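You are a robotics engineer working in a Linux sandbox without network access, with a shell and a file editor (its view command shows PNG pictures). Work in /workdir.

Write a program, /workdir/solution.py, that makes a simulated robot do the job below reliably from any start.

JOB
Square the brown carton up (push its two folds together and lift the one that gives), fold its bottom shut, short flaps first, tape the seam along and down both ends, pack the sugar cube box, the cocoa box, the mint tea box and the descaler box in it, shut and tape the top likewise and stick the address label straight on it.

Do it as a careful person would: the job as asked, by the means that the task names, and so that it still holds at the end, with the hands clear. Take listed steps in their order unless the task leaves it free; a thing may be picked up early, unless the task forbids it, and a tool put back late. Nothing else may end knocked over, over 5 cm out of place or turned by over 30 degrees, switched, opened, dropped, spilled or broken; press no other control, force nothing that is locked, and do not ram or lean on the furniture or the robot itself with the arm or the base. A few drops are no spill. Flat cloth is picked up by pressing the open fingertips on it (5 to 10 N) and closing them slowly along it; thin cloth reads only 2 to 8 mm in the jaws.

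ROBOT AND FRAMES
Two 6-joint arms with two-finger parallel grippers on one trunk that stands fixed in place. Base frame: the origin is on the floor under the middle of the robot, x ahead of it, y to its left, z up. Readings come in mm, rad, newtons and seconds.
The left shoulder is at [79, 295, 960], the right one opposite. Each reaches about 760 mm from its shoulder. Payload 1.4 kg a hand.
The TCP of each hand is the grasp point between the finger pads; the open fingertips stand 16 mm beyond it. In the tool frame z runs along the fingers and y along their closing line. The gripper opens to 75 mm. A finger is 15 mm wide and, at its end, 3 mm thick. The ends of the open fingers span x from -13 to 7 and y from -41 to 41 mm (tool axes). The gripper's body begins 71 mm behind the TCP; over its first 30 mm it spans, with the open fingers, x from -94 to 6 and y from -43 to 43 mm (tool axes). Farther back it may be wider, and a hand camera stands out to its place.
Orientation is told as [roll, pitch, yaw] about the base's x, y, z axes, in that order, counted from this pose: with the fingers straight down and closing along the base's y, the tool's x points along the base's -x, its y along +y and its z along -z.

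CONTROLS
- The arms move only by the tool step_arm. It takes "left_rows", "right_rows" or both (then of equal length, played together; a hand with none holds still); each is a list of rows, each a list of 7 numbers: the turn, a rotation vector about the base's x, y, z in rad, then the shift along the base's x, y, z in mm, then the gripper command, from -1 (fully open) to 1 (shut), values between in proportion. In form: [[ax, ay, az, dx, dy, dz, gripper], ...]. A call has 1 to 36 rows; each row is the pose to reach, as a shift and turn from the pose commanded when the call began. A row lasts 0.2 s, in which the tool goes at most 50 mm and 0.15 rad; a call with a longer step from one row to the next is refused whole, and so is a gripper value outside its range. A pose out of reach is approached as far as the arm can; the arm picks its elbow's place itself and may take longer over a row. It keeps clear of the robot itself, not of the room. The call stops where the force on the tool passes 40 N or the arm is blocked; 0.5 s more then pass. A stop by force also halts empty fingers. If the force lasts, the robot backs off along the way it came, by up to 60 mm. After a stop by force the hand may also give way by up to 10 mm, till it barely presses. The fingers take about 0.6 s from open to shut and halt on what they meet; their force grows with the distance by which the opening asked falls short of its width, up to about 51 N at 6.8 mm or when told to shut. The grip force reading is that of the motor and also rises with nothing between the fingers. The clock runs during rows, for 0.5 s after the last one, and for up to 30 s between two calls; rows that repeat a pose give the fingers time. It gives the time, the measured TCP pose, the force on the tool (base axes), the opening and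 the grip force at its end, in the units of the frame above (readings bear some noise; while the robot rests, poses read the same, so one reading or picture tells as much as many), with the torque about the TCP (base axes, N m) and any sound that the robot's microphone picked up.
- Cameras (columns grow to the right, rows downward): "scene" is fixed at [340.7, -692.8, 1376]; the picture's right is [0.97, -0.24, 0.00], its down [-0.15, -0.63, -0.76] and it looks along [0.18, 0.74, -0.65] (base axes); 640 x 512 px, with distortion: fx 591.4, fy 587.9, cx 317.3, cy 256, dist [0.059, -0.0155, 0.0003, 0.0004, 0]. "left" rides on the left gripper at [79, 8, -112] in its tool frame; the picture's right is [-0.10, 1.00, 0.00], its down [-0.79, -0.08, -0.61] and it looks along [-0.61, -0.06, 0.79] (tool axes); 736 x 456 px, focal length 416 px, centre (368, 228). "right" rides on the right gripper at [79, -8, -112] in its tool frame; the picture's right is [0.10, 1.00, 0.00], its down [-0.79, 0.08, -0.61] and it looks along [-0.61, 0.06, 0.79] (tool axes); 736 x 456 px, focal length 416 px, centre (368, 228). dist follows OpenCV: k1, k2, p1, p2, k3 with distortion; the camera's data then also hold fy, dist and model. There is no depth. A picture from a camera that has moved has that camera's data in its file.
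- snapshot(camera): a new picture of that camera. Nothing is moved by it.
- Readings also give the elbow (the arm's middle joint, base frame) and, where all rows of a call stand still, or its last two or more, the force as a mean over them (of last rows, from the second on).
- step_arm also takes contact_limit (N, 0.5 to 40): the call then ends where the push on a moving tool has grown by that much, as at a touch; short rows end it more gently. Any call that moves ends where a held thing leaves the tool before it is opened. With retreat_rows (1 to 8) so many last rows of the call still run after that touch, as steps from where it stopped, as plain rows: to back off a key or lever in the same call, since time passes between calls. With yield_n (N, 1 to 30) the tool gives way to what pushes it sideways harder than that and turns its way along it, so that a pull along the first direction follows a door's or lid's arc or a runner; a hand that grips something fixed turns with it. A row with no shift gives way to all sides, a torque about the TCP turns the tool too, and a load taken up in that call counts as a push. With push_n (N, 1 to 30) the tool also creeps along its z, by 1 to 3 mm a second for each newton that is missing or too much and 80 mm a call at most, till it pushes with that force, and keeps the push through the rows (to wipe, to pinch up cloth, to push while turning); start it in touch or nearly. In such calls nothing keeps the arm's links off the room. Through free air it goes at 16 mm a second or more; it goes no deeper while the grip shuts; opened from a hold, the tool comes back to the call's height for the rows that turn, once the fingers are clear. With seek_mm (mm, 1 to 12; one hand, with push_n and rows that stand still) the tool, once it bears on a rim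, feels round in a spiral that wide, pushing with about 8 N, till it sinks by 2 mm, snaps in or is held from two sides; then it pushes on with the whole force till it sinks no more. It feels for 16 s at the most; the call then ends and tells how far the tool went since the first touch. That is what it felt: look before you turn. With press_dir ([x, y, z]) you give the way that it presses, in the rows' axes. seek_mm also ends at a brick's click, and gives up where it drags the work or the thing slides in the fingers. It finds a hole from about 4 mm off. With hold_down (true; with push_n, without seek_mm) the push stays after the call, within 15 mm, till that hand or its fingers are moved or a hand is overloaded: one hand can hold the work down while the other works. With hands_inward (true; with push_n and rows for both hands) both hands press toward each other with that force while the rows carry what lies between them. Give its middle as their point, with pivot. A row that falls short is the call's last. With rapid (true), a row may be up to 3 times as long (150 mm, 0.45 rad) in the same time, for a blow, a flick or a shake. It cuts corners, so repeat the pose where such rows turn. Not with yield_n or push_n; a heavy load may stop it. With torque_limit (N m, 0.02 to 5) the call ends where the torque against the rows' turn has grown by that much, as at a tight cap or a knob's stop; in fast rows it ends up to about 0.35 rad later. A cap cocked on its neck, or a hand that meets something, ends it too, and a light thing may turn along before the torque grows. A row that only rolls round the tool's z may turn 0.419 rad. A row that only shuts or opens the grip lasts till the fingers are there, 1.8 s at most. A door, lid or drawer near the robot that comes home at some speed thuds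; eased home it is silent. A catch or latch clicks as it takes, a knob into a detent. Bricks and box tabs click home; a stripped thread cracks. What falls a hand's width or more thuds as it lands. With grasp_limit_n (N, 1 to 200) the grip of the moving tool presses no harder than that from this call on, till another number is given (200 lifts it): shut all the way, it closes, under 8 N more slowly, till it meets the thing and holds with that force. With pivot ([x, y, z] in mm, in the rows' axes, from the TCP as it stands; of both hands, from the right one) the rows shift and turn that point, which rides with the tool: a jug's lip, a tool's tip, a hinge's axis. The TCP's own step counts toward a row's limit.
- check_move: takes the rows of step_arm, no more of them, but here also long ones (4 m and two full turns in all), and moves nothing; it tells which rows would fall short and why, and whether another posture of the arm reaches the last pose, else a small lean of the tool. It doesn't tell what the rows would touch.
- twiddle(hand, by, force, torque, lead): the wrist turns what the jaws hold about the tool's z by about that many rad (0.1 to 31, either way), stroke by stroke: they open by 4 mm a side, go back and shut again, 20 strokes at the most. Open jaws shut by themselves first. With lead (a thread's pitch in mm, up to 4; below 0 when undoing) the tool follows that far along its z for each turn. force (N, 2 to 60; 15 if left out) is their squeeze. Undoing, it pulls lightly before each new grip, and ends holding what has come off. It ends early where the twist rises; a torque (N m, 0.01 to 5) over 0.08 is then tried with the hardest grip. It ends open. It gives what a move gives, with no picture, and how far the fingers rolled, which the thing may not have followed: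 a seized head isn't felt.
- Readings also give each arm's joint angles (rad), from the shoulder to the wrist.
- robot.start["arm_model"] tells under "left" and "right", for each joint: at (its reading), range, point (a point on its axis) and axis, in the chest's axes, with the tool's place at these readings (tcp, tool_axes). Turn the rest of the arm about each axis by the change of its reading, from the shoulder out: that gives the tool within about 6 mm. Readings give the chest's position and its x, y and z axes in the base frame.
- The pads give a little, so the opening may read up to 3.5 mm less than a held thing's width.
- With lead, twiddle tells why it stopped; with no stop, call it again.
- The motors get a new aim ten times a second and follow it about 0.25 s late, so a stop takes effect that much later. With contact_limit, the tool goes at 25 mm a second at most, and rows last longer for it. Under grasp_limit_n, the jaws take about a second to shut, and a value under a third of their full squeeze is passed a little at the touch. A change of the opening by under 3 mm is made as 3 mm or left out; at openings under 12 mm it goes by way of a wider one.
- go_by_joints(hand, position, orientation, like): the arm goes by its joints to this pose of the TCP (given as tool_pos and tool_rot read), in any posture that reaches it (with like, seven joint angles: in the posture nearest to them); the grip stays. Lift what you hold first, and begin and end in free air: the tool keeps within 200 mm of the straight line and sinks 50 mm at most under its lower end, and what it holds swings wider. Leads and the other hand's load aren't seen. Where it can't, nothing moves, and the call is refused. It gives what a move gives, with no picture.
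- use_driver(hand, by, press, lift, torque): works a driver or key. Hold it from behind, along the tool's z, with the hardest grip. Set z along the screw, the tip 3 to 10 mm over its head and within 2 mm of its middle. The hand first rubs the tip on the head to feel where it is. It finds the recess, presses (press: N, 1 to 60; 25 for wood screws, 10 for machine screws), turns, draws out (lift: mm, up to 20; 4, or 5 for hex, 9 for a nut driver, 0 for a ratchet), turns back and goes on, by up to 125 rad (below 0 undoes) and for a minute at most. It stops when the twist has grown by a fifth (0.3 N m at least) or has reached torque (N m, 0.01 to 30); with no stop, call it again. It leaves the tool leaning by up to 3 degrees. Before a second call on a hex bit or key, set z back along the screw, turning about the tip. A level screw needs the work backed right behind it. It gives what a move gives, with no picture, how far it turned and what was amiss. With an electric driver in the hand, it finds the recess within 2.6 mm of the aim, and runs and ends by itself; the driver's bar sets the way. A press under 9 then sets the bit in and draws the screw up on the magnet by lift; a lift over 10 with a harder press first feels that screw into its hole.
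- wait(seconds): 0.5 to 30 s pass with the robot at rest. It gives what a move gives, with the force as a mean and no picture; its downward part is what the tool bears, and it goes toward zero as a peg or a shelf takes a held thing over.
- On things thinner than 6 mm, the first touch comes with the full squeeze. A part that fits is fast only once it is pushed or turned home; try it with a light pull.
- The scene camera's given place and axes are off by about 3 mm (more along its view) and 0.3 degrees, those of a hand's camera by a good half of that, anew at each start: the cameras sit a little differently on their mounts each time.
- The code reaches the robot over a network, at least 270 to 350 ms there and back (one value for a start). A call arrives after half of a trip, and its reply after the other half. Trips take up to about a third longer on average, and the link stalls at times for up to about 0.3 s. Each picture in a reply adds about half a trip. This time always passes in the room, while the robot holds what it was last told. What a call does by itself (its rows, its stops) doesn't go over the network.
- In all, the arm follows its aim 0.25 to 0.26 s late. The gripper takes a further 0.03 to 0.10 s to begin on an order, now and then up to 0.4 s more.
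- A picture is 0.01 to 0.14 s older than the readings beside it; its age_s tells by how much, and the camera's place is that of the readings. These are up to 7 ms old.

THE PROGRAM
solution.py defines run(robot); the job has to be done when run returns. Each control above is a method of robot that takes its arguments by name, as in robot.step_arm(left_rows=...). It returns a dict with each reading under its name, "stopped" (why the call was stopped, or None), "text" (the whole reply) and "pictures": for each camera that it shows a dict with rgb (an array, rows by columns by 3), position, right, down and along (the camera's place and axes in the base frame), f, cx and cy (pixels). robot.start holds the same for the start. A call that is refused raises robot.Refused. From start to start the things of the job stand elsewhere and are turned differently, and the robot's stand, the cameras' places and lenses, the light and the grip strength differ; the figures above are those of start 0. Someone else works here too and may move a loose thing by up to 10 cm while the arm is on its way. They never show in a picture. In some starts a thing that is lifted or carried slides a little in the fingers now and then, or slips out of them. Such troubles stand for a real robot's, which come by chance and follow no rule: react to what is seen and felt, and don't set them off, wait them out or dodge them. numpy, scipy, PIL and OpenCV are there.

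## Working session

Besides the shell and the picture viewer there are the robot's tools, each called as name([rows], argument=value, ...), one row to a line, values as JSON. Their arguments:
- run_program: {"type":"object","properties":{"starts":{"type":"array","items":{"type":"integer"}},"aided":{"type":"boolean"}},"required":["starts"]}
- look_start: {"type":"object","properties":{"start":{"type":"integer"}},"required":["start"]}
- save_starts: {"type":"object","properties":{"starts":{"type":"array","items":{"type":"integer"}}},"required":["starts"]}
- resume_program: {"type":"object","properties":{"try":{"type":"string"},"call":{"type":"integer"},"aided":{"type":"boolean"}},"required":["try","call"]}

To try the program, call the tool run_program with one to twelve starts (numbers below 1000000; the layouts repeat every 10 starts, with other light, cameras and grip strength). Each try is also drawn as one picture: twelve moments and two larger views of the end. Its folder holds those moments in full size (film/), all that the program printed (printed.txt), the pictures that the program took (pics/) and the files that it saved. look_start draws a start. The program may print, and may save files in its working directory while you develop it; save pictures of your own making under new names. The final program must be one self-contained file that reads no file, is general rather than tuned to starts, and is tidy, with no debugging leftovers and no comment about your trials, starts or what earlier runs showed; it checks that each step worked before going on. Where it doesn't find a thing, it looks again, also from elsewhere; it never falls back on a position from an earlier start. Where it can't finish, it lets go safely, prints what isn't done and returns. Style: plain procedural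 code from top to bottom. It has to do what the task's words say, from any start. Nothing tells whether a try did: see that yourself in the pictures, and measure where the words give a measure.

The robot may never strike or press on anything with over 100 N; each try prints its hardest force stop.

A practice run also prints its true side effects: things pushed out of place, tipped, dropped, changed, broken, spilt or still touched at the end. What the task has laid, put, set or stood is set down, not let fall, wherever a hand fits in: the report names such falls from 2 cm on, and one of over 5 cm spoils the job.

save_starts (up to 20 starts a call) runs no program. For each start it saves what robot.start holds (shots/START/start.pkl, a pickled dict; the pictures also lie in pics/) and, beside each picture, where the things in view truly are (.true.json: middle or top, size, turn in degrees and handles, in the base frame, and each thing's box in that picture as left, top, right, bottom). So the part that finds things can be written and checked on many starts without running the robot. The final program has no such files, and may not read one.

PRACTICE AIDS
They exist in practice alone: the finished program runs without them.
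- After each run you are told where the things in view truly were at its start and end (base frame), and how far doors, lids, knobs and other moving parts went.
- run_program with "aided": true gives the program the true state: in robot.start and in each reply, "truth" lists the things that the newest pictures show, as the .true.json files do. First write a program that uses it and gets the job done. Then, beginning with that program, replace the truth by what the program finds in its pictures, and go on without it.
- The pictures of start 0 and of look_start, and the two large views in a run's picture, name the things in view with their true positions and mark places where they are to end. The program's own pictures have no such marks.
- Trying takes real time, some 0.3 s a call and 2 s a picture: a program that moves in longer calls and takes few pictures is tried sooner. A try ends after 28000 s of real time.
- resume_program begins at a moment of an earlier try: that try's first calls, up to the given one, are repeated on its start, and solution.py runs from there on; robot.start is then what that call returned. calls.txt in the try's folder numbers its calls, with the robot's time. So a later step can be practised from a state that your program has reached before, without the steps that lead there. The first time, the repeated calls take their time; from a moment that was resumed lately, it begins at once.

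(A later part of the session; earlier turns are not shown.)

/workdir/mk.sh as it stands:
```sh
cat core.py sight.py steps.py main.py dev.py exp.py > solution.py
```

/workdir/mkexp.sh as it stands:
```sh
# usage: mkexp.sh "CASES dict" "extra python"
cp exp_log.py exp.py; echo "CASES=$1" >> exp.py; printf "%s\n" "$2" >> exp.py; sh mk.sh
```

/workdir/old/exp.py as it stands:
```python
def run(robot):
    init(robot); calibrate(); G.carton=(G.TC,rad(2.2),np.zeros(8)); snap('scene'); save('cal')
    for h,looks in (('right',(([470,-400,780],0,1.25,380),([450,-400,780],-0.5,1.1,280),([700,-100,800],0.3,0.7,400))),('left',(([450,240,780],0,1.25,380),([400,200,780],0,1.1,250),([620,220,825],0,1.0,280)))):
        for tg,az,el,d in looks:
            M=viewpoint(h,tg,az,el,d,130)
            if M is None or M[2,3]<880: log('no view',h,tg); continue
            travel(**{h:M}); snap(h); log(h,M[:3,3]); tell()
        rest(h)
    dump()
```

View /workdir/tmp/m.png

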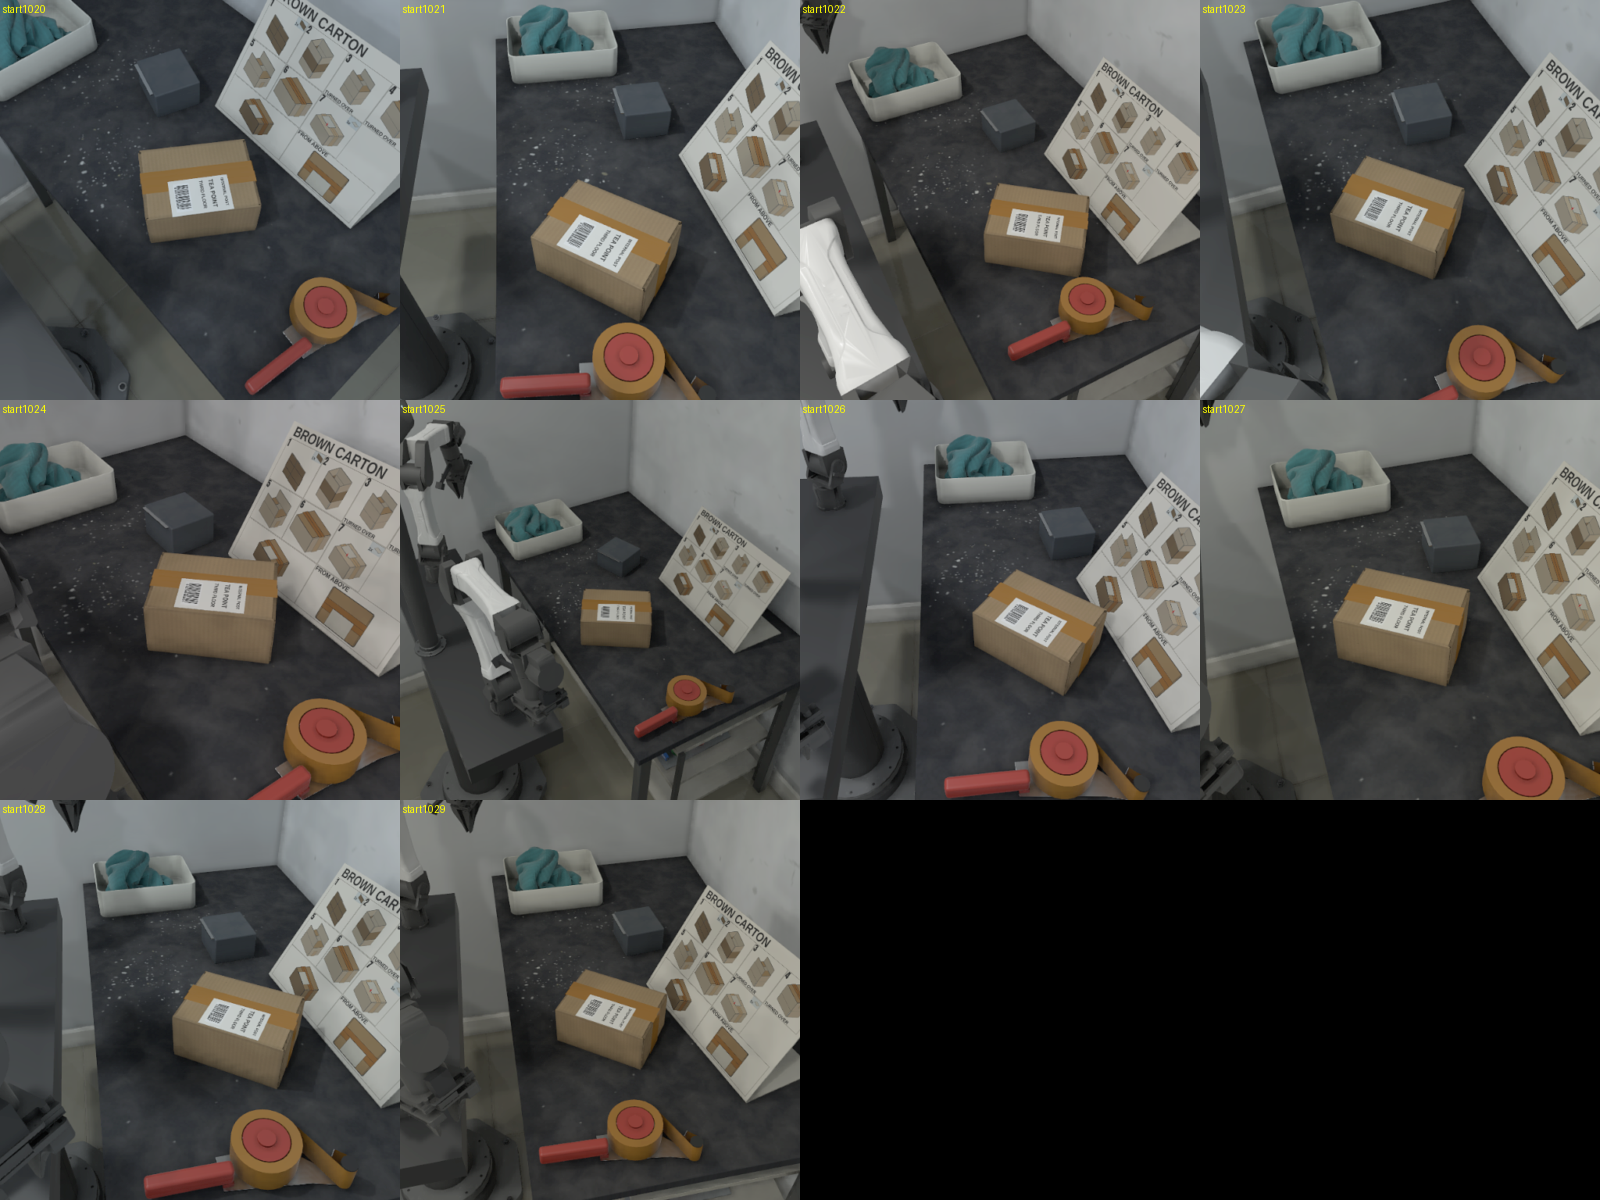

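```bash
cd /workdir; sh mkexp.sh "{}" "RETRY=1"
```

```text
(no output)
```

run_program(starts=[140,141,142,143,144,145,146,157,148,149], aided=false)

```text
start 140: the program ran to its end; ended at 1589 s after 556 calls; force stops 0; side effects: none; picture: runs/199_start140/film.png
truly, at the start (base frame, mm): sugar cube box middle [401.0, 209.0, 768.0], turned -18.0 degrees; brown carton inside top [461.0, -46.0, 828.0], turned -106.0 degrees; cocoa box middle [410.0, 299.0, 770.0], turned -9.0 degrees; mint tea box middle [548.0, 166.0, 770.0], turned -7.0 degrees; descaler box middle [545.0, 283.0, 765.0], turned -19.0 degrees; address label middle [659.0, 215.0, 825.0], turned -108.0 degrees; brown carton back bottom flap middle [376.0, -177.0, 761.0], turned to 0.0 degrees (shut 90.0, open 0.0); brown carton front bottom flap middle [418.0, -33.0, 752.0], turned to 0.0 degrees (shut 90.0, open 0.0); brown carton left bottom flap middle [431.0, -6.0, 758.0], turned to 0.0 degrees (shut 90.0, open 0.0); brown carton right bottom flap middle [372.0, -207.0, 754.0], turned to -0.0 degrees (shut 90.0, open 0.0); brown carton back wall middle [462.0, -202.0, 761.0], turned to 178.0 degrees (shut 90.0, open 0.0); brown carton left wall middle [512.0, -29.0, 758.0], turned to 2.0 degrees (shut 90.0, open 0.0); brown carton right wall middle [453.0, -231.0, 754.0], turned to 2.0 degrees (shut 90.0, open 0.0); brown carton back top flap middle [547.0, -227.0, 761.0], turned to 0.0 degrees (shut 90.0, open 0.0); brown carton front top flap middle [589.0, -83.0, 752.0], turned to 0.0 degrees (shut 90.0, open 0.0); brown carton left top flap middle [594.0, -53.0, 758.0], turned to 0.0 degrees (shut 90.0, open 0.0)
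truly, at the end (base frame, mm): brown carton middle [561.0, -6.0, 802.0], turned -34.0 degrees; sugar cube box middle [463.0, -78.0, 775.0], turned -35.0 degrees; cocoa box middle [499.0, -22.0, 777.0], turned -34.0 degrees; mint tea box middle [584.0, -67.0, 777.0], turned -35.0 degrees; descaler box middle [542.0, -125.0, 772.0], turned -37.0 degrees; address label middle [659.0, 215.0, 825.0], turned -108.0 degrees; teal t-shirt middle [488.0, 542.0, 799.0], its own corners (two of the hem, then the upper outer ends) [[495.0, 450.0, 758.0], [470.0, 553.0, 757.0], [612.0, 462.0, 767.0], [428.0, 475.0, 756.0]], the middle of its top edge [519.0, 651.0, 759.0], 12% lying open; kit crate middle [510.0, 551.0, 792.0], turned 0.0 degrees
truly, parts that move: brown carton back bottom flap turns from 90 (shut) to 0 (open) degrees: 0 at the start, -0.1 to 90.6 on the way, 90 at the end; brown carton front bottom flap turns from 90 (shut) to 0 (open) degrees: 0 at the start, 0 to 90.6 on the way, 90 at the end; brown carton left bottom flap turns from 90 (shut) to 0 (open) degrees: 0 at the start, 0 to 164.4 on the way, 89.7 at the end; brown carton right bottom flap turns from 90 (shut) to 0 (open) degrees: -0 at the start, -0 to 165 on the way, 89.7 at the end; brown carton back wall turns from 90 (shut) to 0 (open) degrees: 178 at the start, 45 to 178 on the way, 90.8 at the end; brown carton left wall turns from 90 (shut) to 0 (open) degrees: 2 at the start, 2 to 135 on the way, 89.2 at the end; brown carton right wall turns from 90 (shut) to 0 (open) degrees: 2 at the start, 2 to 92.4 on the way, 89.2 at the end; brown carton back top flap turns from 90 (shut) to 0 (open) degrees: 0 at the start, -0.2 to 77.1 on the way, 39.1 at the end
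Could not fold the near long flap: a long flap has not stayed down.
Could not fold the near long flap: the fingers did not get the flap.
Could not fold the near long flap: the fingers did not get the flap.
Could not fold the near long flap: the fingers did not get the flap.
Could not fold the near long flap: the fingers did not get the flap.

start 141: the program ran to its end; ended at 1792 s after 678 calls; force stops 0; side effects: none; picture: runs/199_start141/film.png
truly, at the start (base frame, mm): sugar cube box middle [404.0, 217.0, 768.0], turned -25.0 degrees; brown carton inside top [485.0, 19.0, 828.0], turned -111.0 degrees; cocoa box middle [395.0, 318.0, 770.0], turned 11.0 degrees; mint tea box middle [541.0, 225.0, 770.0], turned 28.0 degrees; descaler box middle [549.0, 333.0, 765.0], turned -4.0 degrees; address label middle [646.0, 282.0, 825.0], turned -89.0 degrees; brown carton back bottom flap middle [390.0, -106.0, 761.0], turned to 0.0 degrees (shut 90.0, open 0.0); brown carton right bottom flap middle [383.0, -135.0, 754.0], turned to -0.0 degrees (shut 90.0, open 0.0); brown carton front bottom flap middle [443.0, 34.0, 752.0], turned to 0.0 degrees (shut 90.0, open 0.0); brown carton left bottom flap middle [458.0, 61.0, 758.0], turned to 0.0 degrees (shut 90.0, open 0.0); brown carton back wall middle [473.0, -137.0, 761.0], turned to 178.0 degrees (shut 90.0, open 0.0); brown carton right wall middle [463.0, -166.0, 754.0], turned to 2.0 degrees (shut 90.0, open 0.0); brown carton left wall middle [537.0, 31.0, 758.0], turned to 2.0 degrees (shut 90.0, open 0.0); brown carton back top flap middle [556.0, -169.0, 761.0], turned to 0.0 degrees (shut 90.0, open 0.0); brown carton front top flap middle [610.0, -29.0, 752.0], turned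 to 0.0 degrees (shut 90.0, open 0.0); brown carton left top flap middle [617.0, 1.0, 758.0], turned to 0.0 degrees (shut 90.0, open 0.0)
truly, at the end (base frame, mm): brown carton middle [576.0, -40.0, 802.0], turned -37.0 degrees; address label middle [511.0, -132.0, 855.0], turned -127.0 degrees; teal t-shirt middle [488.0, 592.0, 799.0], its own corners (two of the hem, then the upper outer ends) [[495.0, 500.0, 758.0], [470.0, 603.0, 757.0], [612.0, 512.0, 767.0], [428.0, 525.0, 756.0]], the middle of its top edge [519.0, 701.0, 759.0], 12% lying open; kit crate middle [510.0, 601.0, 792.0], turned 0.0 degrees; red tape gun middle [493.0, -335.0, 779.0], turned -6.0 degrees
truly, parts that move: brown carton back bottom flap turns from 90 (shut) to 0 (open) degrees: 0 at the start, 0 to 90.5 on the way, 90 at the end; brown carton right bottom flap turns from 90 (shut) to 0 (open) degrees: -0 at the start, -0 to 162.6 on the way, 89.7 at the end; brown carton front bottom flap turns from 90 (shut) to 0 (open) degrees: 0 at the start, -0.7 to 90.5 on the way, 90 at the end; brown carton left bottom flap turns from 90 (shut) to 0 (open) degrees: 0 at the start, 0 to 162 on the way, 89.7 at the end; brown carton back wall turns from 90 (shut) to 0 (open) degrees: 178 at the start, 45 to 178 on the way, 90.8 at the end; brown carton right wall turns from 90 (shut) to 0 (open) degrees: 2 at the start, 2 to 135 on the way, 89.2 at the end; brown carton left wall turns from 90 (shut) to 0 (open) degrees: 2 at the start, 2 to 135 on the way, 89.2 at the end; brown carton back top flap turns from 90 (shut) to 0 (open) degrees: 0 at the start, -1.3 to 90.3 on the way, 90.1 at the end

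start 142: the program ran to its end; ended at 1725 s after 666 calls; force stops 0; side effects: none; picture: runs/199_start142/film.png
truly, at the start (base frame, mm): brown carton middle [455.0, 44.0, 752.0], turned -90.0 degrees; sugar cube box middle [360.0, 244.0, 768.0], turned 0.0 degrees; brown carton inside top [410.0, 44.0, 828.0], turned -90.0 degrees; cocoa box middle [360.0, 344.0, 770.0], turned 0.0 degrees; mint tea box middle [485.0, 244.0, 770.0], turned 0.0 degrees; descaler box middle [485.0, 344.0, 765.0], turned 0.0 degrees; address label middle [614.0, 269.0, 825.0], turned -90.0 degrees; brown carton back bottom flap middle [366.0, -106.0, 761.0], turned to 0.0 degrees (shut 90.0, open 0.0); brown carton front bottom flap middle [366.0, 44.0, 752.0], turned to 0.0 degrees (shut 90.0, open 0.0); brown carton left bottom flap middle [370.0, 74.0, 758.0], turned to 0.0 degrees (shut 90.0, open 0.0); brown carton right bottom flap middle [370.0, -136.0, 754.0], turned to -0.0 degrees (shut 90.0, open 0.0); brown carton back wall middle [455.0, -106.0, 761.0], turned to 178.0 degrees (shut 90.0, open 0.0); brown carton left wall middle [455.0, 74.0, 758.0], turned to 2.0 degrees (shut 90.0, open 0.0); brown carton right wall middle [455.0, -136.0, 754.0], turned to 2.0 degrees (shut 90.0, open 0.0); brown carton back top flap middle [544.0, -106.0, 761.0], turned to 0.0 degrees (shut 90.0, open 0.0); brown carton left top flap middle [540.0, 74.0, 758.0], turned to 0.0 degrees (shut 90.0, open 0.0)
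truly, at the end (base frame, mm): address label middle [505.0, -143.0, 855.0], turned -127.0 degrees; teal t-shirt middle [438.0, 592.0, 799.0], its own corners (two of the hem, then the upper outer ends) [[445.0, 500.0, 758.0], [420.0, 603.0, 757.0], [562.0, 512.0, 767.0], [378.0, 525.0, 756.0]], the middle of its top edge [469.0, 701.0, 759.0], 12% lying open; kit crate middle [460.0, 601.0, 792.0], turned 0.0 degrees
truly, parts that move: brown carton back bottom flap turns from 90 (shut) to 0 (open) degrees: 0 at the start, 0 to 90.6 on the way, 90 at the end; brown carton front bottom flap turns from 90 (shut) to 0 (open) degrees: 0 at the start, -1.7 to 90.6 on the way, 90 at the end; brown carton left bottom flap turns from 90 (shut) to 0 (open) degrees: 0 at the start, 0 to 164.7 on the way, 89.7 at the end; brown carton right bottom flap turns from 90 (shut) to 0 (open) degrees: -0 at the start, -0 to 164.6 on the way, 89.7 at the end; brown carton back wall turns from 90 (shut) to 0 (open) degrees: 178 at the start, 45 to 178 on the way, 90.8 at the end; brown carton left wall turns from 90 (shut) to 0 (open) degrees: 2 at the start, 2 to 135 on the way, 89.2 at the end; brown carton right wall turns from 90 (shut) to 0 (open) degrees: 2 at the start, 2 to 135 on the way, 89.2 at the end; brown carton back top flap turns from 90 (shut) to 0 (open) degrees: 0 at the start, -1.2 to 90.3 on the way, 90 at the end
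Could not turn the tape gun: a move was cut short (stopped in row 8 (right hand): the held thing left the tool; the commanded pose is now the measured one).
Could not fold the near long flap: a long flap has not stayed down.
Could not tape the seam: a pose is out of reach of the right arm.

start 143: the program ran to its end; ended at 304 s after 133 calls; force stops 1, the hardest at 40 N; side effects: none; picture: runs/199_start143/film.png
truly, at the start (base frame, mm): brown carton middle [481.0, -40.0, 752.0], turned -99.0 degrees; sugar cube box middle [356.0, 161.0, 768.0], turned -14.0 degrees; brown carton inside top [437.0, -33.0, 828.0], turned -99.0 degrees; cocoa box middle [366.0, 269.0, 770.0], turned -18.0 degrees; mint tea box middle [470.0, 143.0, 770.0], turned -1.0 degrees; descaler box middle [480.0, 221.0, 765.0], turned 7.0 degrees; address label middle [599.0, 174.0, 825.0], turned -95.0 degrees; brown carton front bottom flap middle [393.0, -27.0, 752.0], turned to 0.0 degrees (shut 90.0, open 0.0); brown carton left bottom flap middle [401.0, 3.0, 758.0], turned to 0.0 degrees (shut 90.0, open 0.0); brown carton back bottom flap middle [370.0, -175.0, 761.0], turned to 0.0 degrees (shut 90.0, open 0.0); brown carton right bottom flap middle [370.0, -205.0, 754.0], turned to -0.0 degrees (shut 90.0, open 0.0); brown carton left wall middle [485.0, -10.0, 758.0], turned to 2.0 degrees (shut 90.0, open 0.0); brown carton back wall middle [458.0, -188.0, 761.0], turned to 178.0 degrees (shut 90.0, open 0.0); teal t-shirt middle [438.0, 492.0, 799.0], its own corners (two of the hem, then the upper outer ends) [[445.0, 400.0, 758.0], [420.0, 503.0, 757.0], [561.0, 412.0, 767.0], [378.0, 425.0, 756.0]], the middle of its top edge [469.0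, 601.0, 759.0], 12% lying open; brown carton right wall middle [454.0, -218.0, 754.0], turned to 2.0 degrees (shut 90.0, open 0.0); label feeder middle [625.0, 171.0, 787.0], turned -95.0 degrees
truly, at the end (base frame, mm): sugar cube box middle [356.0, 161.0, 768.0], turned -14.0 degrees; brown carton inside top [392.0, -40.0, 828.0], turned -89.0 degrees; cocoa box middle [366.0, 269.0, 770.0], turned -18.0 degrees; mint tea box middle [470.0, 143.0, 770.0], turned -1.0 degrees; descaler box middle [480.0, 221.0, 765.0], turned 7.0 degrees; address label middle [599.0, 174.0, 825.0], turned -95.0 degrees; teal t-shirt middle [438.0, 492.0, 799.0], its own corners (two of the hem, then the upper outer ends) [[445.0, 400.0, 758.0], [420.0, 503.0, 757.0], [561.0, 412.0, 767.0], [378.0, 425.0, 756.0]], the middle of its top edge [469.0, 601.0, 759.0], 12% lying open; kit crate middle [460.0, 501.0, 792.0], turned 0.0 degrees; red tape gun middle [479.0, -420.0, 779.0], turned 5.0 degrees; brown carton right bottom flap middle [356.0, -215.0, 782.0], turned to 0.4 degrees (shut 90.0, open 0.0); brown carton back bottom flap middle [351.0, -178.0, 815.0], turned to 1.0 degrees (shut 90.0, open 0.0); brown carton right wall middle [441.0, -213.0, 782.0], turned to 23.7 degrees (shut 90.0, open 0.0); brown carton back wall middle [440.0, -176.0, 816.0], turned to 156.3 degrees (shut 90.0, open 0.0)
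truly, parts that move: brown carton front bottom flap turns from 90 (shut) to 0 (open) degrees: 0 at the start, 0 to 1.5 on the way, 1 at the end; brown carton left bottom flap turns from 90 (shut) to 0 (open) degrees: 0 at the start, 0 to 0.1 on the way, 0.1 at the end; brown carton back bottom flap turns from 90 (shut) to 0 (open) degrees: 0 at the start, 0 to 6.1 on the way, 1 at the end; brown carton right bottom flap turns from 90 (shut) to 0 (open) degrees: -0 at the start, -0 to 0.4 on the way, 0.4 at the end; brown carton left wall turns from 90 (shut) to 0 (open) degrees: 2 at the start, 2 to 69.5 on the way, 23.7 at the end; brown carton back wall turns from 90 (shut) to 0 (open) degrees: 178 at the start, 110.6 to 178 on the way, 156.3 at the end; brown carton right wall turns from 90 (shut) to 0 (open) degrees: 2 at the start, 2 to 23.7 on the way, 23.7 at the end; brown carton back top flap turns from 90 (shut) to 0 (open) degrees: 0 at the start, 0 to 0 on the way, 0 at the end
Could not open the carton: a move was cut short (stopped in row 10 (left hand): the force on the tool passed its limit at 40 N (the readings are from after the stop); the commanded pose is now the measured one).
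Could not open the carton: the fingers slipped over the folds.
Could not square the carton: a pose is out of reach of the left arm.
Could not square the carton: a pose is out of reach of the left arm.
Could not square the carton: a pose is out of reach of the left arm.
Could not square the carton: a pose is out of reach of the left arm.
Could not square the carton: a pose is out of reach of the left arm.

start 144: the program ran to its end; ended at 1838 s after 695 calls; force stops 0; side effects: none; picture: runs/199_start144/film.png
truly, at the start (base frame, mm): brown carton middle [405.0, -56.0, 752.0], turned -90.0 degrees; sugar cube box middle [310.0, 144.0, 768.0], turned 0.0 degrees; brown carton inside top [360.0, -56.0, 828.0], turned -90.0 degrees; cocoa box middle [310.0, 244.0, 770.0], turned 0.0 degrees; mint tea box middle [435.0, 144.0, 770.0], turned 0.0 degrees; descaler box middle [435.0, 244.0, 765.0], turned 0.0 degrees; address label middle [564.0, 169.0, 825.0], turned -90.0 degrees; brown carton front bottom flap middle [316.0, -56.0, 752.0], turned to 0.0 degrees (shut 90.0, open 0.0); brown carton left bottom flap middle [320.0, -26.0, 758.0], turned to 0.0 degrees (shut 90.0, open 0.0); brown carton left wall middle [405.0, -26.0, 758.0], turned to 2.0 degrees (shut 90.0, open 0.0); brown carton back bottom flap middle [316.0, -206.0, 761.0], turned to 0.0 degrees (shut 90.0, open 0.0); brown carton back wall middle [405.0, -206.0, 761.0], turned to 178.0 degrees (shut 90.0, open 0.0); brown carton right bottom flap middle [320.0, -236.0, 754.0], turned to -0.0 degrees (shut 90.0, open 0.0); brown carton right wall middle [405.0, -236.0, 754.0], turned to 2.0 degrees (shut 90.0, open 0.0); brown carton left top flap middle [490.0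, -26.0, 758.0], turned to 0.0 degrees (shut 90.0, open 0.0); brown carton front top flap middle [494.0, -56.0, 752.0], turned to 0.0 degrees (shut 90.0, open 0.0)
truly, at the end (base frame, mm): brown carton middle [543.0, -61.0, 802.0], turned -43.0 degrees; address label middle [468.0, -145.0, 855.0], turned -133.0 degrees; teal t-shirt middle [388.0, 492.0, 799.0], its own corners (two of the hem, then the upper outer ends) [[395.0, 400.0, 758.0], [370.0, 503.0, 757.0], [511.0, 412.0, 767.0], [328.0, 425.0, 756.0]], the middle of its top edge [419.0, 601.0, 759.0], 12% lying open; kit crate middle [410.0, 501.0, 792.0], turned 0.0 degrees; red tape gun middle [430.0, -433.0, 779.0], turned -1.0 degrees; brown carton back wall middle [439.0, -174.0, 802.0], turned to 90.8 degrees (shut 90.0, open 0.0); brown carton back top flap middle [465.0, -146.0, 853.0], turned to 90.0 degrees (shut 90.0, open 0.0)
truly, parts that move: brown carton front bottom flap turns from 90 (shut) to 0 (open) degrees: 0 at the start, -3 to 90.6 on the way, 90 at the end; brown carton left bottom flap turns from 90 (shut) to 0 (open) degrees: 0 at the start, 0 to 164.5 on the way, 89.7 at the end; brown carton left wall turns from 90 (shut) to 0 (open) degrees: 2 at the start, 2 to 135 on the way, 89.2 at the end; brown carton back bottom flap turns from 90 (shut) to 0 (open) degrees: 0 at the start, -3.3 to 90.5 on the way, 90 at the end; brown carton back wall turns from 90 (shut) to 0 (open) degrees: 178 at the start, 45 to 178 on the way, 90.8 at the end; brown carton right bottom flap turns from 90 (shut) to 0 (open) degrees: -0 at the start, -0 to 161.6 on the way, 89.7 at the end; brown carton right wall turns from 90 (shut) to 0 (open) degrees: 2 at the start, 2 to 135 on the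 way, 89.2 at the end; brown carton left top flap turns from 90 (shut) to 0 (open) degrees: 0 at the start, -123.7 to 132.1 on the way, 89.8 at the end

start 145: the program ran to its end; ended at 62 s after 50 calls; force stops 1, the hardest at 40 N; side effects: none; picture: runs/199_start145/film.png
truly, at the start (base frame, mm): brown carton middle [508.0, -119.0, 752.0], turned -74.0 degrees; sugar cube box middle [424.0, 153.0, 768.0], turned 20.0 degrees; brown carton inside top [465.0, -131.0, 828.0], turned -74.0 degrees; cocoa box middle [412.0, 259.0, 770.0], turned -13.0 degrees; mint tea box middle [537.0, 156.0, 770.0], turned -15.0 degrees; descaler box middle [534.0, 264.0, 765.0], turned -2.0 degrees; address label middle [668.0, 182.0, 825.0], turned -69.0 degrees; brown carton left bottom flap middle [418.0, -113.0, 758.0], turned to 0.0 degrees (shut 90.0, open 0.0); brown carton front bottom flap middle [423.0, -143.0, 752.0], turned to 0.0 degrees (shut 90.0, open 0.0); brown carton left wall middle [500.0, -90.0, 758.0], turned to 2.0 degrees (shut 90.0, open 0.0); teal t-shirt middle [488.0, 492.0, 799.0], its own corners (two of the hem, then the upper outer ends) [[495.0, 400.0, 758.0], [470.0, 503.0, 757.0], [611.0, 412.0, 767.0], [428.0, 425.0, 756.0]], the middle of its top edge [519.0, 601.0, 759.0], 12% lying open; brown carton back bottom flap middle [464.0, -287.0, 761.0], turned to 0.0 degrees (shut 90.0, open 0.0); kit crate middle [510.0, 501.0, 792.0], turned 0.0 degrees; brown carton left top flap middle [582.0, -66.0, 758.0], turned to 0.0 degrees (shut 90.0, open 0.0); brown carton front top flap middle [594.0, -94.0, 752.0], turned to 0.0 degrees (shut 90.0, open 0.0); brown carton back wall middle [550.0, -263.0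, 761.0], turned to 178.0 degrees (shut 90.0, open 0.0)
truly, at the end (base frame, mm): brown carton middle [508.0, -119.0, 752.0], turned -74.0 degrees; sugar cube box middle [424.0, 153.0, 768.0], turned 20.0 degrees; brown carton inside top [465.0, -131.0, 828.0], turned -74.0 degrees; cocoa box middle [412.0, 259.0, 770.0], turned -13.0 degrees; mint tea box middle [537.0, 156.0, 770.0], turned -15.0 degrees; descaler box middle [534.0, 264.0, 765.0], turned -2.0 degrees; address label middle [668.0, 182.0, 825.0], turned -69.0 degrees; red tape gun middle [503.0, -462.0, 779.0], turned 3.0 degrees; brown carton right bottom flap middle [477.0, -315.0, 754.0], turned to -0.0 degrees (shut 90.0, open 0.0); brown carton back bottom flap middle [464.0, -287.0, 761.0], turned to 0.0 degrees (shut 90.0, open 0.0)
truly, parts that move: brown carton left bottom flap turns from 90 (shut) to 0 (open) degrees: 0 at the start, 0 to 0 on the way, 0 at the end; brown carton front bottom flap turns from 90 (shut) to 0 (open) degrees: 0 at the start, 0 to 0 on the way, 0 at the end; brown carton left wall turns from 90 (shut) to 0 (open) degrees: 2 at the start, 2 to 2 on the way, 2 at the end; brown carton back bottom flap turns from 90 (shut) to 0 (open) degrees: 0 at the start, 0 to 0 on the way, 0 at the end; brown carton left top flap turns from 90 (shut) to 0 (open) degrees: 0 at the start, 0 to 0 on the way, 0 at the end; brown carton front top flap turns from 90 (shut) to 0 (open) degrees: 0 at the start, 0 to 0 on the way, 0 at the end; brown carton back wall turns from 90 (shut) to 0 (open) degrees: 178 at the start, 178 to 178 on the way, 178 at the end; brown carton back top flap turns from 90 (shut) to 0 (open) degrees: 0 at the start, 0 to 0 on the way, 0 at the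 end
Could not calibrate: a move was cut short (stopped in row 10 (left hand): the arm was blocked; the commanded pose is now the measured one).
Could not calibrate: a move was cut short (stopped in row 3 (left hand): the arm was blocked; the commanded pose is now the measured one).
Could not calibrate: a move was cut short (stopped in row 2 (left hand): the arm was blocked; the commanded pose is now the measured one).
Could not calibrate: a move was cut short (stopped in row 3 (left hand): the arm was blocked (forearm on something outside); the commanded pose is now the measured one).
Could not calibrate: a move was cut short (stopped in row 4 (left hand): the arm was blocked; the commanded pose is now the measured one).
Could not free the hands: a move was cut short (stopped in row 4 (left hand): the arm was blocked (forearm on something outside); the commanded pose is now the measured one).
Could not free the hands: a move was cut short (stopped in row 3 (left hand): the arm was blocked; the commanded pose is now the measured one).
Could not free the hands: a move was cut short (stopped in row 2 (left hand): the arm was blocked (forearm on something outside); the commanded pose is now the measured one).
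Could not free the hands: a move was cut short (stopped in row 3 (left hand): the arm was blocked (forearm on something outside); the commanded pose is now the measured one).
Could not free the hands: a move was cut short (stopped in row 2 (left hand): the force on the tool passed its limit at 40 N (the readings are from after the stop); the commanded pose is now the measured one).

start 146: the program ran to its end; ended at 1759 s after 654 calls; force stops 0; side effects: none; picture: runs/199_start146/film.png
truly, at the start (base frame, mm): brown carton middle [404.0, -16.0, 752.0], turned -71.0 degrees; sugar cube box middle [374.0, 192.0, 768.0], turned -26.0 degrees; brown carton inside top [362.0, -31.0, 828.0], turned -71.0 degrees; cocoa box middle [349.0, 291.0, 770.0], turned 20.0 degrees; mint tea box middle [482.0, 179.0, 770.0], turned -5.0 degrees; descaler box middle [480.0, 288.0, 765.0], turned -7.0 degrees; address label middle [618.0, 214.0, 825.0], turned -84.0 degrees; brown carton left bottom flap middle [314.0, -16.0, 758.0], turned to 0.0 degrees (shut 90.0, open 0.0); brown carton front bottom flap middle [320.0, -46.0, 752.0], turned to 0.0 degrees (shut 90.0, open 0.0); brown carton left wall middle [394.0, 12.0, 758.0], turned to 2.0 degrees (shut 90.0, open 0.0); brown carton back bottom flap middle [370.0, -187.0, 761.0], turned to 0.0 degrees (shut 90.0, open 0.0); brown carton right bottom flap middle [384.0, -214.0, 754.0], turned to -0.0 degrees (shut 90.0, open 0.0); brown carton back wall middle [454.0, -157.0, 761.0], turned to 178.0 degrees (shut 90.0, open 0.0); teal t-shirt middle [438.0, 542.0, 799.0], its own corners (two of the hem, then the upper outer ends) [[445.0, 450.0, 758.0], [420.0, 553.0, 757.0], [562.0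, 462.0, 767.0], [378.0, 475.0, 756.0]], the middle of its top edge [469.0, 651.0, 759.0], 12% lying open; brown carton left top flap middle [474.0, 41.0, 758.0], turned to 0.0 degrees (shut 90.0, open 0.0); brown carton right wall middle [464.0, -186.0, 754.0], turned to 2.0 degrees (shut 90.0, open 0.0)
truly, at the end (base frame, mm): brown carton middle [567.0, -52.0, 802.0], turned -40.0 degrees; address label middle [494.0, -138.0, 855.0], turned -130.0 degrees; teal t-shirt middle [438.0, 542.0, 799.0], its own corners (two of the hem, then the upper outer ends) [[445.0, 450.0, 758.0], [420.0, 553.0, 757.0], [562.0, 462.0, 767.0], [378.0, 475.0, 756.0]], the middle of its top edge [469.0, 651.0, 759.0], 12% lying open; kit crate middle [460.0, 551.0, 792.0], turned 0.0 degrees; red tape gun middle [474.0, -392.0, 779.0], turned -1.0 degrees
truly, parts that move: brown carton left bottom flap turns from 90 (shut) to 0 (open) degrees: 0 at the start, 0 to 164.8 on the way, 89.7 at the end; brown carton front bottom flap turns from 90 (shut) to 0 (open) degrees: 0 at the start, -0.1 to 90.7 on the way, 90 at the end; brown carton left wall turns from 90 (shut) to 0 (open) degrees: 2 at the start, 2 to 135 on the way, 89 at the end; brown carton back bottom flap turns from 90 (shut) to 0 (open) degrees: 0 at the start, 0 to 90.7 on the way, 90 at the end; brown carton right bottom flap turns from 90 (shut) to 0 (open) degrees: -0 at the start, -0 to 165.4 on the way, 89.7 at the end; brown carton back wall turns from 90 (shut) to 0 (open) degrees: 178 at the start, 45 to 178 on the way, 91 at the end; brown carton left top flap turns from 90 (shut) to 0 (open) degrees: 0 at the start, -120.9 to 132.1 on the way, 89.8 at the end; brown carton right wall turns from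 90 (shut) to 0 (open) degrees: 2 at the start, 2 to 97.6 on the way, 89 at the end

start 157: the program ran to its end; ended at 1862 s after 696 calls; force stops 0; side effects: none; picture: runs/199_start157/film.png
truly, at the start (base frame, mm): sugar cube box middle [405.0, 127.0, 768.0], turned 2.0 degrees; brown carton inside top [484.0, -27.0, 828.0], turned -98.0 degrees; cocoa box middle [400.0, 220.0, 770.0], turned -14.0 degrees; mint tea box middle [521.0, 132.0, 770.0], turned -21.0 degrees; descaler box middle [527.0, 240.0, 765.0], turned 16.0 degrees; address label middle [688.0, 152.0, 825.0], turned -100.0 degrees; brown carton back bottom flap middle [419.0, -169.0, 761.0], turned to 0.0 degrees (shut 90.0, open 0.0); brown carton front bottom flap middle [440.0, -20.0, 752.0], turned to 0.0 degrees (shut 90.0, open 0.0); brown carton left bottom flap middle [448.0, 9.0, 758.0], turned to 0.0 degrees (shut 90.0, open 0.0); brown carton right bottom flap middle [418.0, -199.0, 754.0], turned to -0.0 degrees (shut 90.0, open 0.0); brown carton back wall middle [506.0, -181.0, 761.0], turned to 178.0 degrees (shut 90.0, open 0.0); brown carton left wall middle [532.0, -3.0, 758.0], turned to 2.0 degrees (shut 90.0, open 0.0); brown carton right wall middle [502.0, -211.0, 754.0], turned to 2.0 degrees (shut 90.0, open 0.0); teal t-shirt middle [488.0, 492.0, 799.0], its own corners (two of the hem, then the upper outer ends) [[495.0, 400.0, 758.0], [470.0, 503.0, 757.0], [611.0, 412.0, 767.0], [428.0, 425.0, 756.0]], the middle of its top edge [519.0, 601.0, 759.0], 12% lying open; kit crate middle [510.0, 501.0, 792.0], turned 0.0 degrees; brown carton back top flap middle [594.0, -194.0, 761.0], turned to 0.0 degrees (shut 90.0, open 0.0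)
truly, at the end (base frame, mm): brown carton middle [573.0, -25.0, 802.0], turned -39.0 degrees; address label middle [500.0, -113.0, 856.0], turned -129.0 degrees; teal t-shirt middle [488.0, 492.0, 799.0], its own corners (two of the hem, then the upper outer ends) [[495.0, 400.0, 758.0], [470.0, 503.0, 757.0], [611.0, 412.0, 767.0], [428.0, 425.0, 756.0]], the middle of its top edge [519.0, 601.0, 759.0], 12% lying open; kit crate middle [510.0, 501.0, 792.0], turned 0.0 degrees
truly, parts that move: brown carton back bottom flap turns from 90 (shut) to 0 (open) degrees: 0 at the start, 0 to 90.6 on the way, 90 at the end; brown carton front bottom flap turns from 90 (shut) to 0 (open) degrees: 0 at the start, -2.1 to 90.6 on the way, 90 at the end; brown carton left bottom flap turns from 90 (shut) to 0 (open) degrees: 0 at the start, 0 to 164.9 on the way, 89.7 at the end; brown carton right bottom flap turns from 90 (shut) to 0 (open) degrees: -0 at the start, -0 to 163.6 on the way, 89.7 at the end; brown carton back wall turns from 90 (shut) to 0 (open) degrees: 178 at the start, 45 to 178 on the way, 90.8 at the end; brown carton left wall turns from 90 (shut) to 0 (open) degrees: 2 at the start, 2 to 135 on the way, 89.2 at the end; brown carton right wall turns from 90 (shut) to 0 (open) degrees: 2 at the start, 2 to 135 on the way, 89.2 at the end; brown carton back top flap turns from 90 (shut) to 0 (open) degrees: 0 at the start, -3.1 to 90.3 on the way, 90 at the end

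start 148: the program ran to its end; ended at 1833 s after 695 calls; force stops 0; side effects: none; picture: runs/199_start148/film.png
truly, at the start (base frame, mm): brown carton middle [417.0, -5.0, 752.0], turned -76.0 degrees; sugar cube box middle [326.0, 263.0, 768.0], turned -11.0 degrees; brown carton inside top [374.0, -16.0, 828.0], turned -76.0 degrees; cocoa box middle [288.0, 351.0, 770.0], turned 13.0 degrees; mint tea box middle [460.0, 238.0, 770.0], turned 13.0 degrees; descaler box middle [415.0, 369.0, 765.0], turned -14.0 degrees; address label middle [554.0, 250.0, 825.0], turned -87.0 degrees; brown carton left bottom flap middle [327.0, 3.0, 758.0], turned to 0.0 degrees (shut 90.0, open 0.0); brown carton front bottom flap middle [331.0, -27.0, 752.0], turned to 0.0 degrees (shut 90.0, open 0.0); brown carton left wall middle [410.0, 24.0, 758.0], turned to 2.0 degrees (shut 90.0, open 0.0); brown carton back bottom flap middle [368.0, -172.0, 761.0], turned to 0.0 degrees (shut 90.0, open 0.0); brown carton left top flap middle [492.0, 45.0, 758.0], turned to 0.0 degrees (shut 90.0, open 0.0); brown carton front top flap middle [503.0, 17.0, 752.0], turned to 0.0 degrees (shut 90.0, open 0.0); brown carton right bottom flap middle [379.0, -200.0, 754.0], turned to -0.0 degrees (shut 90.0, open 0.0); brown carton back wall middle [454.0, -150.0, 761.0], turned to 178.0 degrees (shut 90.0, open 0.0); teal t-shirt middle [388.0, 592.0, 799.0], its own corners (two of the hem, then the upper outer ends) [[395.0, 500.0, 758.0], [370.0, 603.0, 757.0], [512.0, 512.0, 767.0], [328.0, 525.0, 756.0]], the middle of its top edge [419.0, 701.0, 759.0], 12% lying open
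truly, at the end (base frame, mm): brown carton middle [551.0, -34.0, 802.0], turned -38.0 degrees; address label middle [480.0, -121.0, 855.0], turned -128.0 degrees; teal t-shirt middle [388.0, 592.0, 799.0], its own corners (two of the hem, then the upper outer ends) [[395.0, 500.0, 758.0], [370.0, 603.0, 757.0], [512.0, 512.0, 767.0], [328.0, 525.0, 756.0]], the middle of its top edge [419.0, 701.0, 759.0], 12% lying open; kit crate middle [410.0, 601.0, 792.0], turned 0.0 degrees
truly, parts that move: brown carton left bottom flap turns from 90 (shut) to 0 (open) degrees: 0 at the start, 0 to 162.7 on the way, 89.7 at the end; brown carton front bottom flap turns from 90 (shut) to 0 (open) degrees: 0 at the start, -2.2 to 90.5 on the way, 90 at the end; brown carton left wall turns from 90 (shut) to 0 (open) degrees: 2 at the start, 2 to 135 on the way, 89.2 at the end; brown carton back bottom flap turns from 90 (shut) to 0 (open) degrees: 0 at the start, 0 to 90.6 on the way, 90 at the end; brown carton left top flap turns from 90 (shut) to 0 (open) degrees: 0 at the start, -120.5 to 132.1 on the way, 89.8 at the end; brown carton front top flap turns from 90 (shut) to 0 (open) degrees: 0 at the start, -1.2 to 90.3 on the way, 90.1 at the end; brown carton right bottom flap turns from 90 (shut) to 0 (open) degrees: -0 at the start, -0 to 163.8 on the way, 89.7 at the end; brown carton back wall turns from 90 (shut) to 0 (open) degrees: 178 at the start, 45 to 178 on the way, 90.8 at the end

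start 149: the program ran to its end; ended at 1795 s after 695 calls; force stops 0; side effects: none; picture: runs/199_start149/film.png
truly, at the start (base frame, mm): brown carton middle [457.0, -44.0, 752.0], turned -97.0 degrees; sugar cube box middle [348.0, 178.0, 768.0], turned -21.0 degrees; brown carton inside top [412.0, -38.0, 828.0], turned -97.0 degrees; cocoa box middle [351.0, 279.0, 770.0], turned 5.0 degrees; mint tea box middle [507.0, 197.0, 770.0], turned -14.0 degrees; descaler box middle [509.0, 302.0, 765.0], turned 36.0 degrees; address label middle [631.0, 237.0, 825.0], turned -85.0 degrees; brown carton front bottom flap middle [368.0, -32.0, 752.0], turned to 0.0 degrees (shut 90.0, open 0.0); brown carton left bottom flap middle [376.0, -3.0, 758.0], turned to 0.0 degrees (shut 90.0, open 0.0); brown carton back bottom flap middle [349.0, -181.0, 761.0], turned to 0.0 degrees (shut 90.0, open 0.0); brown carton right bottom flap middle [349.0, -211.0, 754.0], turned to -0.0 degrees (shut 90.0, open 0.0); brown carton left wall middle [460.0, -14.0, 758.0], turned to 2.0 degrees (shut 90.0, open 0.0); brown carton back wall middle [437.0, -192.0, 761.0], turned to 178.0 degrees (shut 90.0, open 0.0); brown carton right wall middle [433.0, -222.0, 754.0], turned to 2.0 degrees (shut 90.0, open 0.0); brown carton left top flap middle [545.0, -25.0, 758.0], turned to 0.0 degrees (shut 90.0, open 0.0); brown carton front top flap middle [545.0, -55.0, 752.0], turned to 0.0 degrees (shut 90.0, open 0.0)
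truly, at the end (base frame, mm): brown carton middle [546.0, -49.0, 802.0], turned -36.0 degrees; address label middle [482.0, -143.0, 855.0], turned -126.0 degrees; teal t-shirt middle [437.0, 543.0, 799.0], its own corners (two of the hem, then the upper outer ends) [[445.0, 450.0, 758.0], [419.0, 553.0, 757.0], [561.0, 462.0, 767.0], [378.0, 475.0, 756.0]], the middle of its top edge [469.0, 651.0, 759.0], 12% lying open; kit crate middle [460.0, 551.0, 792.0], turned 0.0 degrees; red tape gun middle [452.0, -401.0, 779.0], turned -3.0 degrees
truly, parts that move: brown carton front bottom flap turns from 90 (shut) to 0 (open) degrees: 0 at the start, -1.8 to 90.5 on the way, 90 at the end; brown carton left bottom flap turns from 90 (shut) to 0 (open) degrees: 0 at the start, 0 to 159.7 on the way, 89.7 at the end; brown carton back bottom flap turns from 90 (shut) to 0 (open) degrees: 0 at the start, -1.3 to 90.6 on the way, 90 at the end; brown carton right bottom flap turns from 90 (shut) to 0 (open) degrees: -0 at the start, -0 to 164.5 on the way, 89.7 at the end; brown carton left wall turns from 90 (shut) to 0 (open) degrees: 2 at the start, 2 to 135 on the way, 89.3 at the end; brown carton back wall turns from 90 (shut) to 0 (open) degrees: 178 at the start, 45 to 178 on the way, 90.7 at the end; brown carton right wall turns from 90 (shut) to 0 (open) degrees: 2 at the start, 2 to 135 on the way, 89.3 at the end; brown carton left top flap turns from 90 (shut) to 0 (open) degrees: 0 at the start, -114.4 to 132.1 on the way, 89.8 at the end
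Could not turn the bottom up: the carton is not where it was.
Could not pack the descaler box: the descaler box is not where it was.
```

```bash
cd /workdir; for d in runs/199_start*; do echo $d; grep "  down\|TAIL\|TROUBLE\|== END" $d/dbg.txt | cut -c1-190; done
```

```text
runs/199_start140
  down 109.9967197449669 0.48915753473883683 -5  rip rip rip
  TAIL 60
TROUBLE a long flap has not stayed down [('fold_long', 1106)]
TROUBLE the fingers did not get the flap [('fold_long', 1101), ('pinch_card', 1017)]
TROUBLE the fingers did not get the flap [('fold_long', 1101), ('pinch_card', 1017)]
TROUBLE the fingers did not get the flap [('fold_long', 1101), ('pinch_card', 1017)]
TROUBLE the fingers did not get the flap [('fold_long', 1101), ('pinch_card', 1017)]
== END 21:57:23
runs/199_start141
  down 112.96774640523435 -0.7695851391088411 -5  rip, rip rip
  TAIL 64
  down 111.05996400126969 -1.4894978839197535 -5  rip, rip rip
  TAIL 80
== END 21:59:39
runs/199_start142
TROUBLE a move was cut short (stopped in row 8 (right hand): the held thing left the tool; the commanded pose is now the measured one) [('turn_gun', 1138), ('carry_gun', 1130), ('lay', 757),
  down 110.57139418886138 -0.12568129070466227 -5  rip rip
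  TAIL 56
TROUBLE a long flap has not stayed down [('fold_long', 1106)]
  TAIL 4
TROUBLE a pose is out of reach of the right arm [('tape_logged', 1519), ('tape', 1250), ('take_gun', 1117), ('travel', 296)]
  down 114.61380275790404 0.14547885845624364 -5  rip rip
  TAIL 80
== END 21:59:16
runs/199_start143
TROUBLE a move was cut short (stopped in row 10 (left hand): the force on the tool passed its limit at 40 N (the readings are from after the stop); the commanded pose is now the measured one
TROUBLE the fingers slipped over the folds [('open_folds', 874), ('lift_fold', 855), ('check_folds', 836)]
TROUBLE a pose is out of reach of the left arm [('overbend', 886), ('travel', 296)]
TROUBLE a pose is out of reach of the left arm [('overbend', 886), ('travel', 296)]
TROUBLE a pose is out of reach of the left arm [('overbend', 886), ('travel', 296)]
TROUBLE a pose is out of reach of the left arm [('overbend', 886), ('travel', 296)]
TROUBLE a pose is out of reach of the left arm [('overbend', 886), ('travel', 296)]
== END 21:48:09
runs/199_start144
  down 110.12657783294384 0.15911488150197783 -5  rip rip
  TAIL 64
  down 112.69122663132106 -1.0739014390851906 -5  rip rip snap, rip
  TAIL 80
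== END 22:00:25
runs/199_start145
TROUBLE a move was cut short (stopped in row 10 (left hand): the arm was blocked; the commanded pose is now the measured one) [('calibrate', 692), ('park', 306), ('travel', 305)]
TROUBLE a move was cut short (stopped in row 3 (left hand): the arm was blocked; the commanded pose is now the measured one) [('recover', 1407), ('free_hands', 1404), ('park', 306), ('travel
TROUBLE a move was cut short (stopped in row 2 (left hand): the arm was blocked; the commanded pose is now the measured one) [('recover', 1407), ('free_hands', 1404), ('park', 306), ('travel
TROUBLE a move was cut short (stopped in row 3 (left hand): the arm was blocked (forearm on something outside); the commanded pose is now the measured one) [('recover', 1407), ('free_hands',
TROUBLE a move was cut short (stopped in row 4 (left hand): the arm was blocked; the commanded pose is now the measured one) [('recover', 1407), ('free_hands', 1404), ('park', 306), ('travel
TROUBLE a move was cut short (stopped in row 4 (left hand): the arm was blocked (forearm on something outside); the commanded pose is now the measured one) [('free_hands', 1404), ('park', 30
TROUBLE a move was cut short (stopped in row 3 (left hand): the arm was blocked; the commanded pose is now the measured one) [('recover', 1407), ('free_hands', 1404), ('park', 306), ('travel
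TROUBLE a move was cut short (stopped in row 2 (left hand): the arm was blocked (forearm on something outside); the commanded pose is now the measured one) [('recover', 1407), ('free_hands',
TROUBLE a move was cut short (stopped in row 3 (left hand): the arm was blocked (forearm on something outside); the commanded pose is now the measured one) [('recover', 1407), ('free_hands',
TROUBLE a move was cut short (stopped in row 2 (left hand): the force on the tool passed its limit at 40 N (the readings are from after the stop); the commanded pose is now the measured one)
== END 21:44:44
runs/199_start146
  down 114.00422491257348 -1.2280722430917166 -5  rip rip
  TAIL 60
  down 115.15704009129115 -1.8090977403910955 -5  rip rip snap, rip
  TAIL 80
== END 21:59:22
runs/199_start148
  down 110.25084666096507 -0.04337399511726403 -5  rip, rip rip
  TAIL 60
  down 114.56577965073095 -2.5893134776621167 -5  rip rip snap, rip
  TAIL 80
== END 22:00:02
runs/199_start149
TROUBLE the carton is not where it was [('tumble', 992), ('confirm_carton', 625)]
  down 113.9699976462899 0.04871771057084118 -5  rip rip
  TAIL 64
TROUBLE the descaler box is not where it was [('pack', 1325), ('take_box', 1286), ('spot', 595)]
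  down 117.43704193180113 -1.6556249670959318 -5  rip rip
  TAIL 80
== END 21:59:45
runs/199_start157
  down 111.5614097099072 0.2619340046373253 -5  rip
  down 111.10476796737635 0.34290808870194667 -18  rip rip
  TAIL 60
  down 114.28465695463257 -2.8054400956852135 -5  rip rip, snap, rip
  TAIL 80
== END 22:00:08
```

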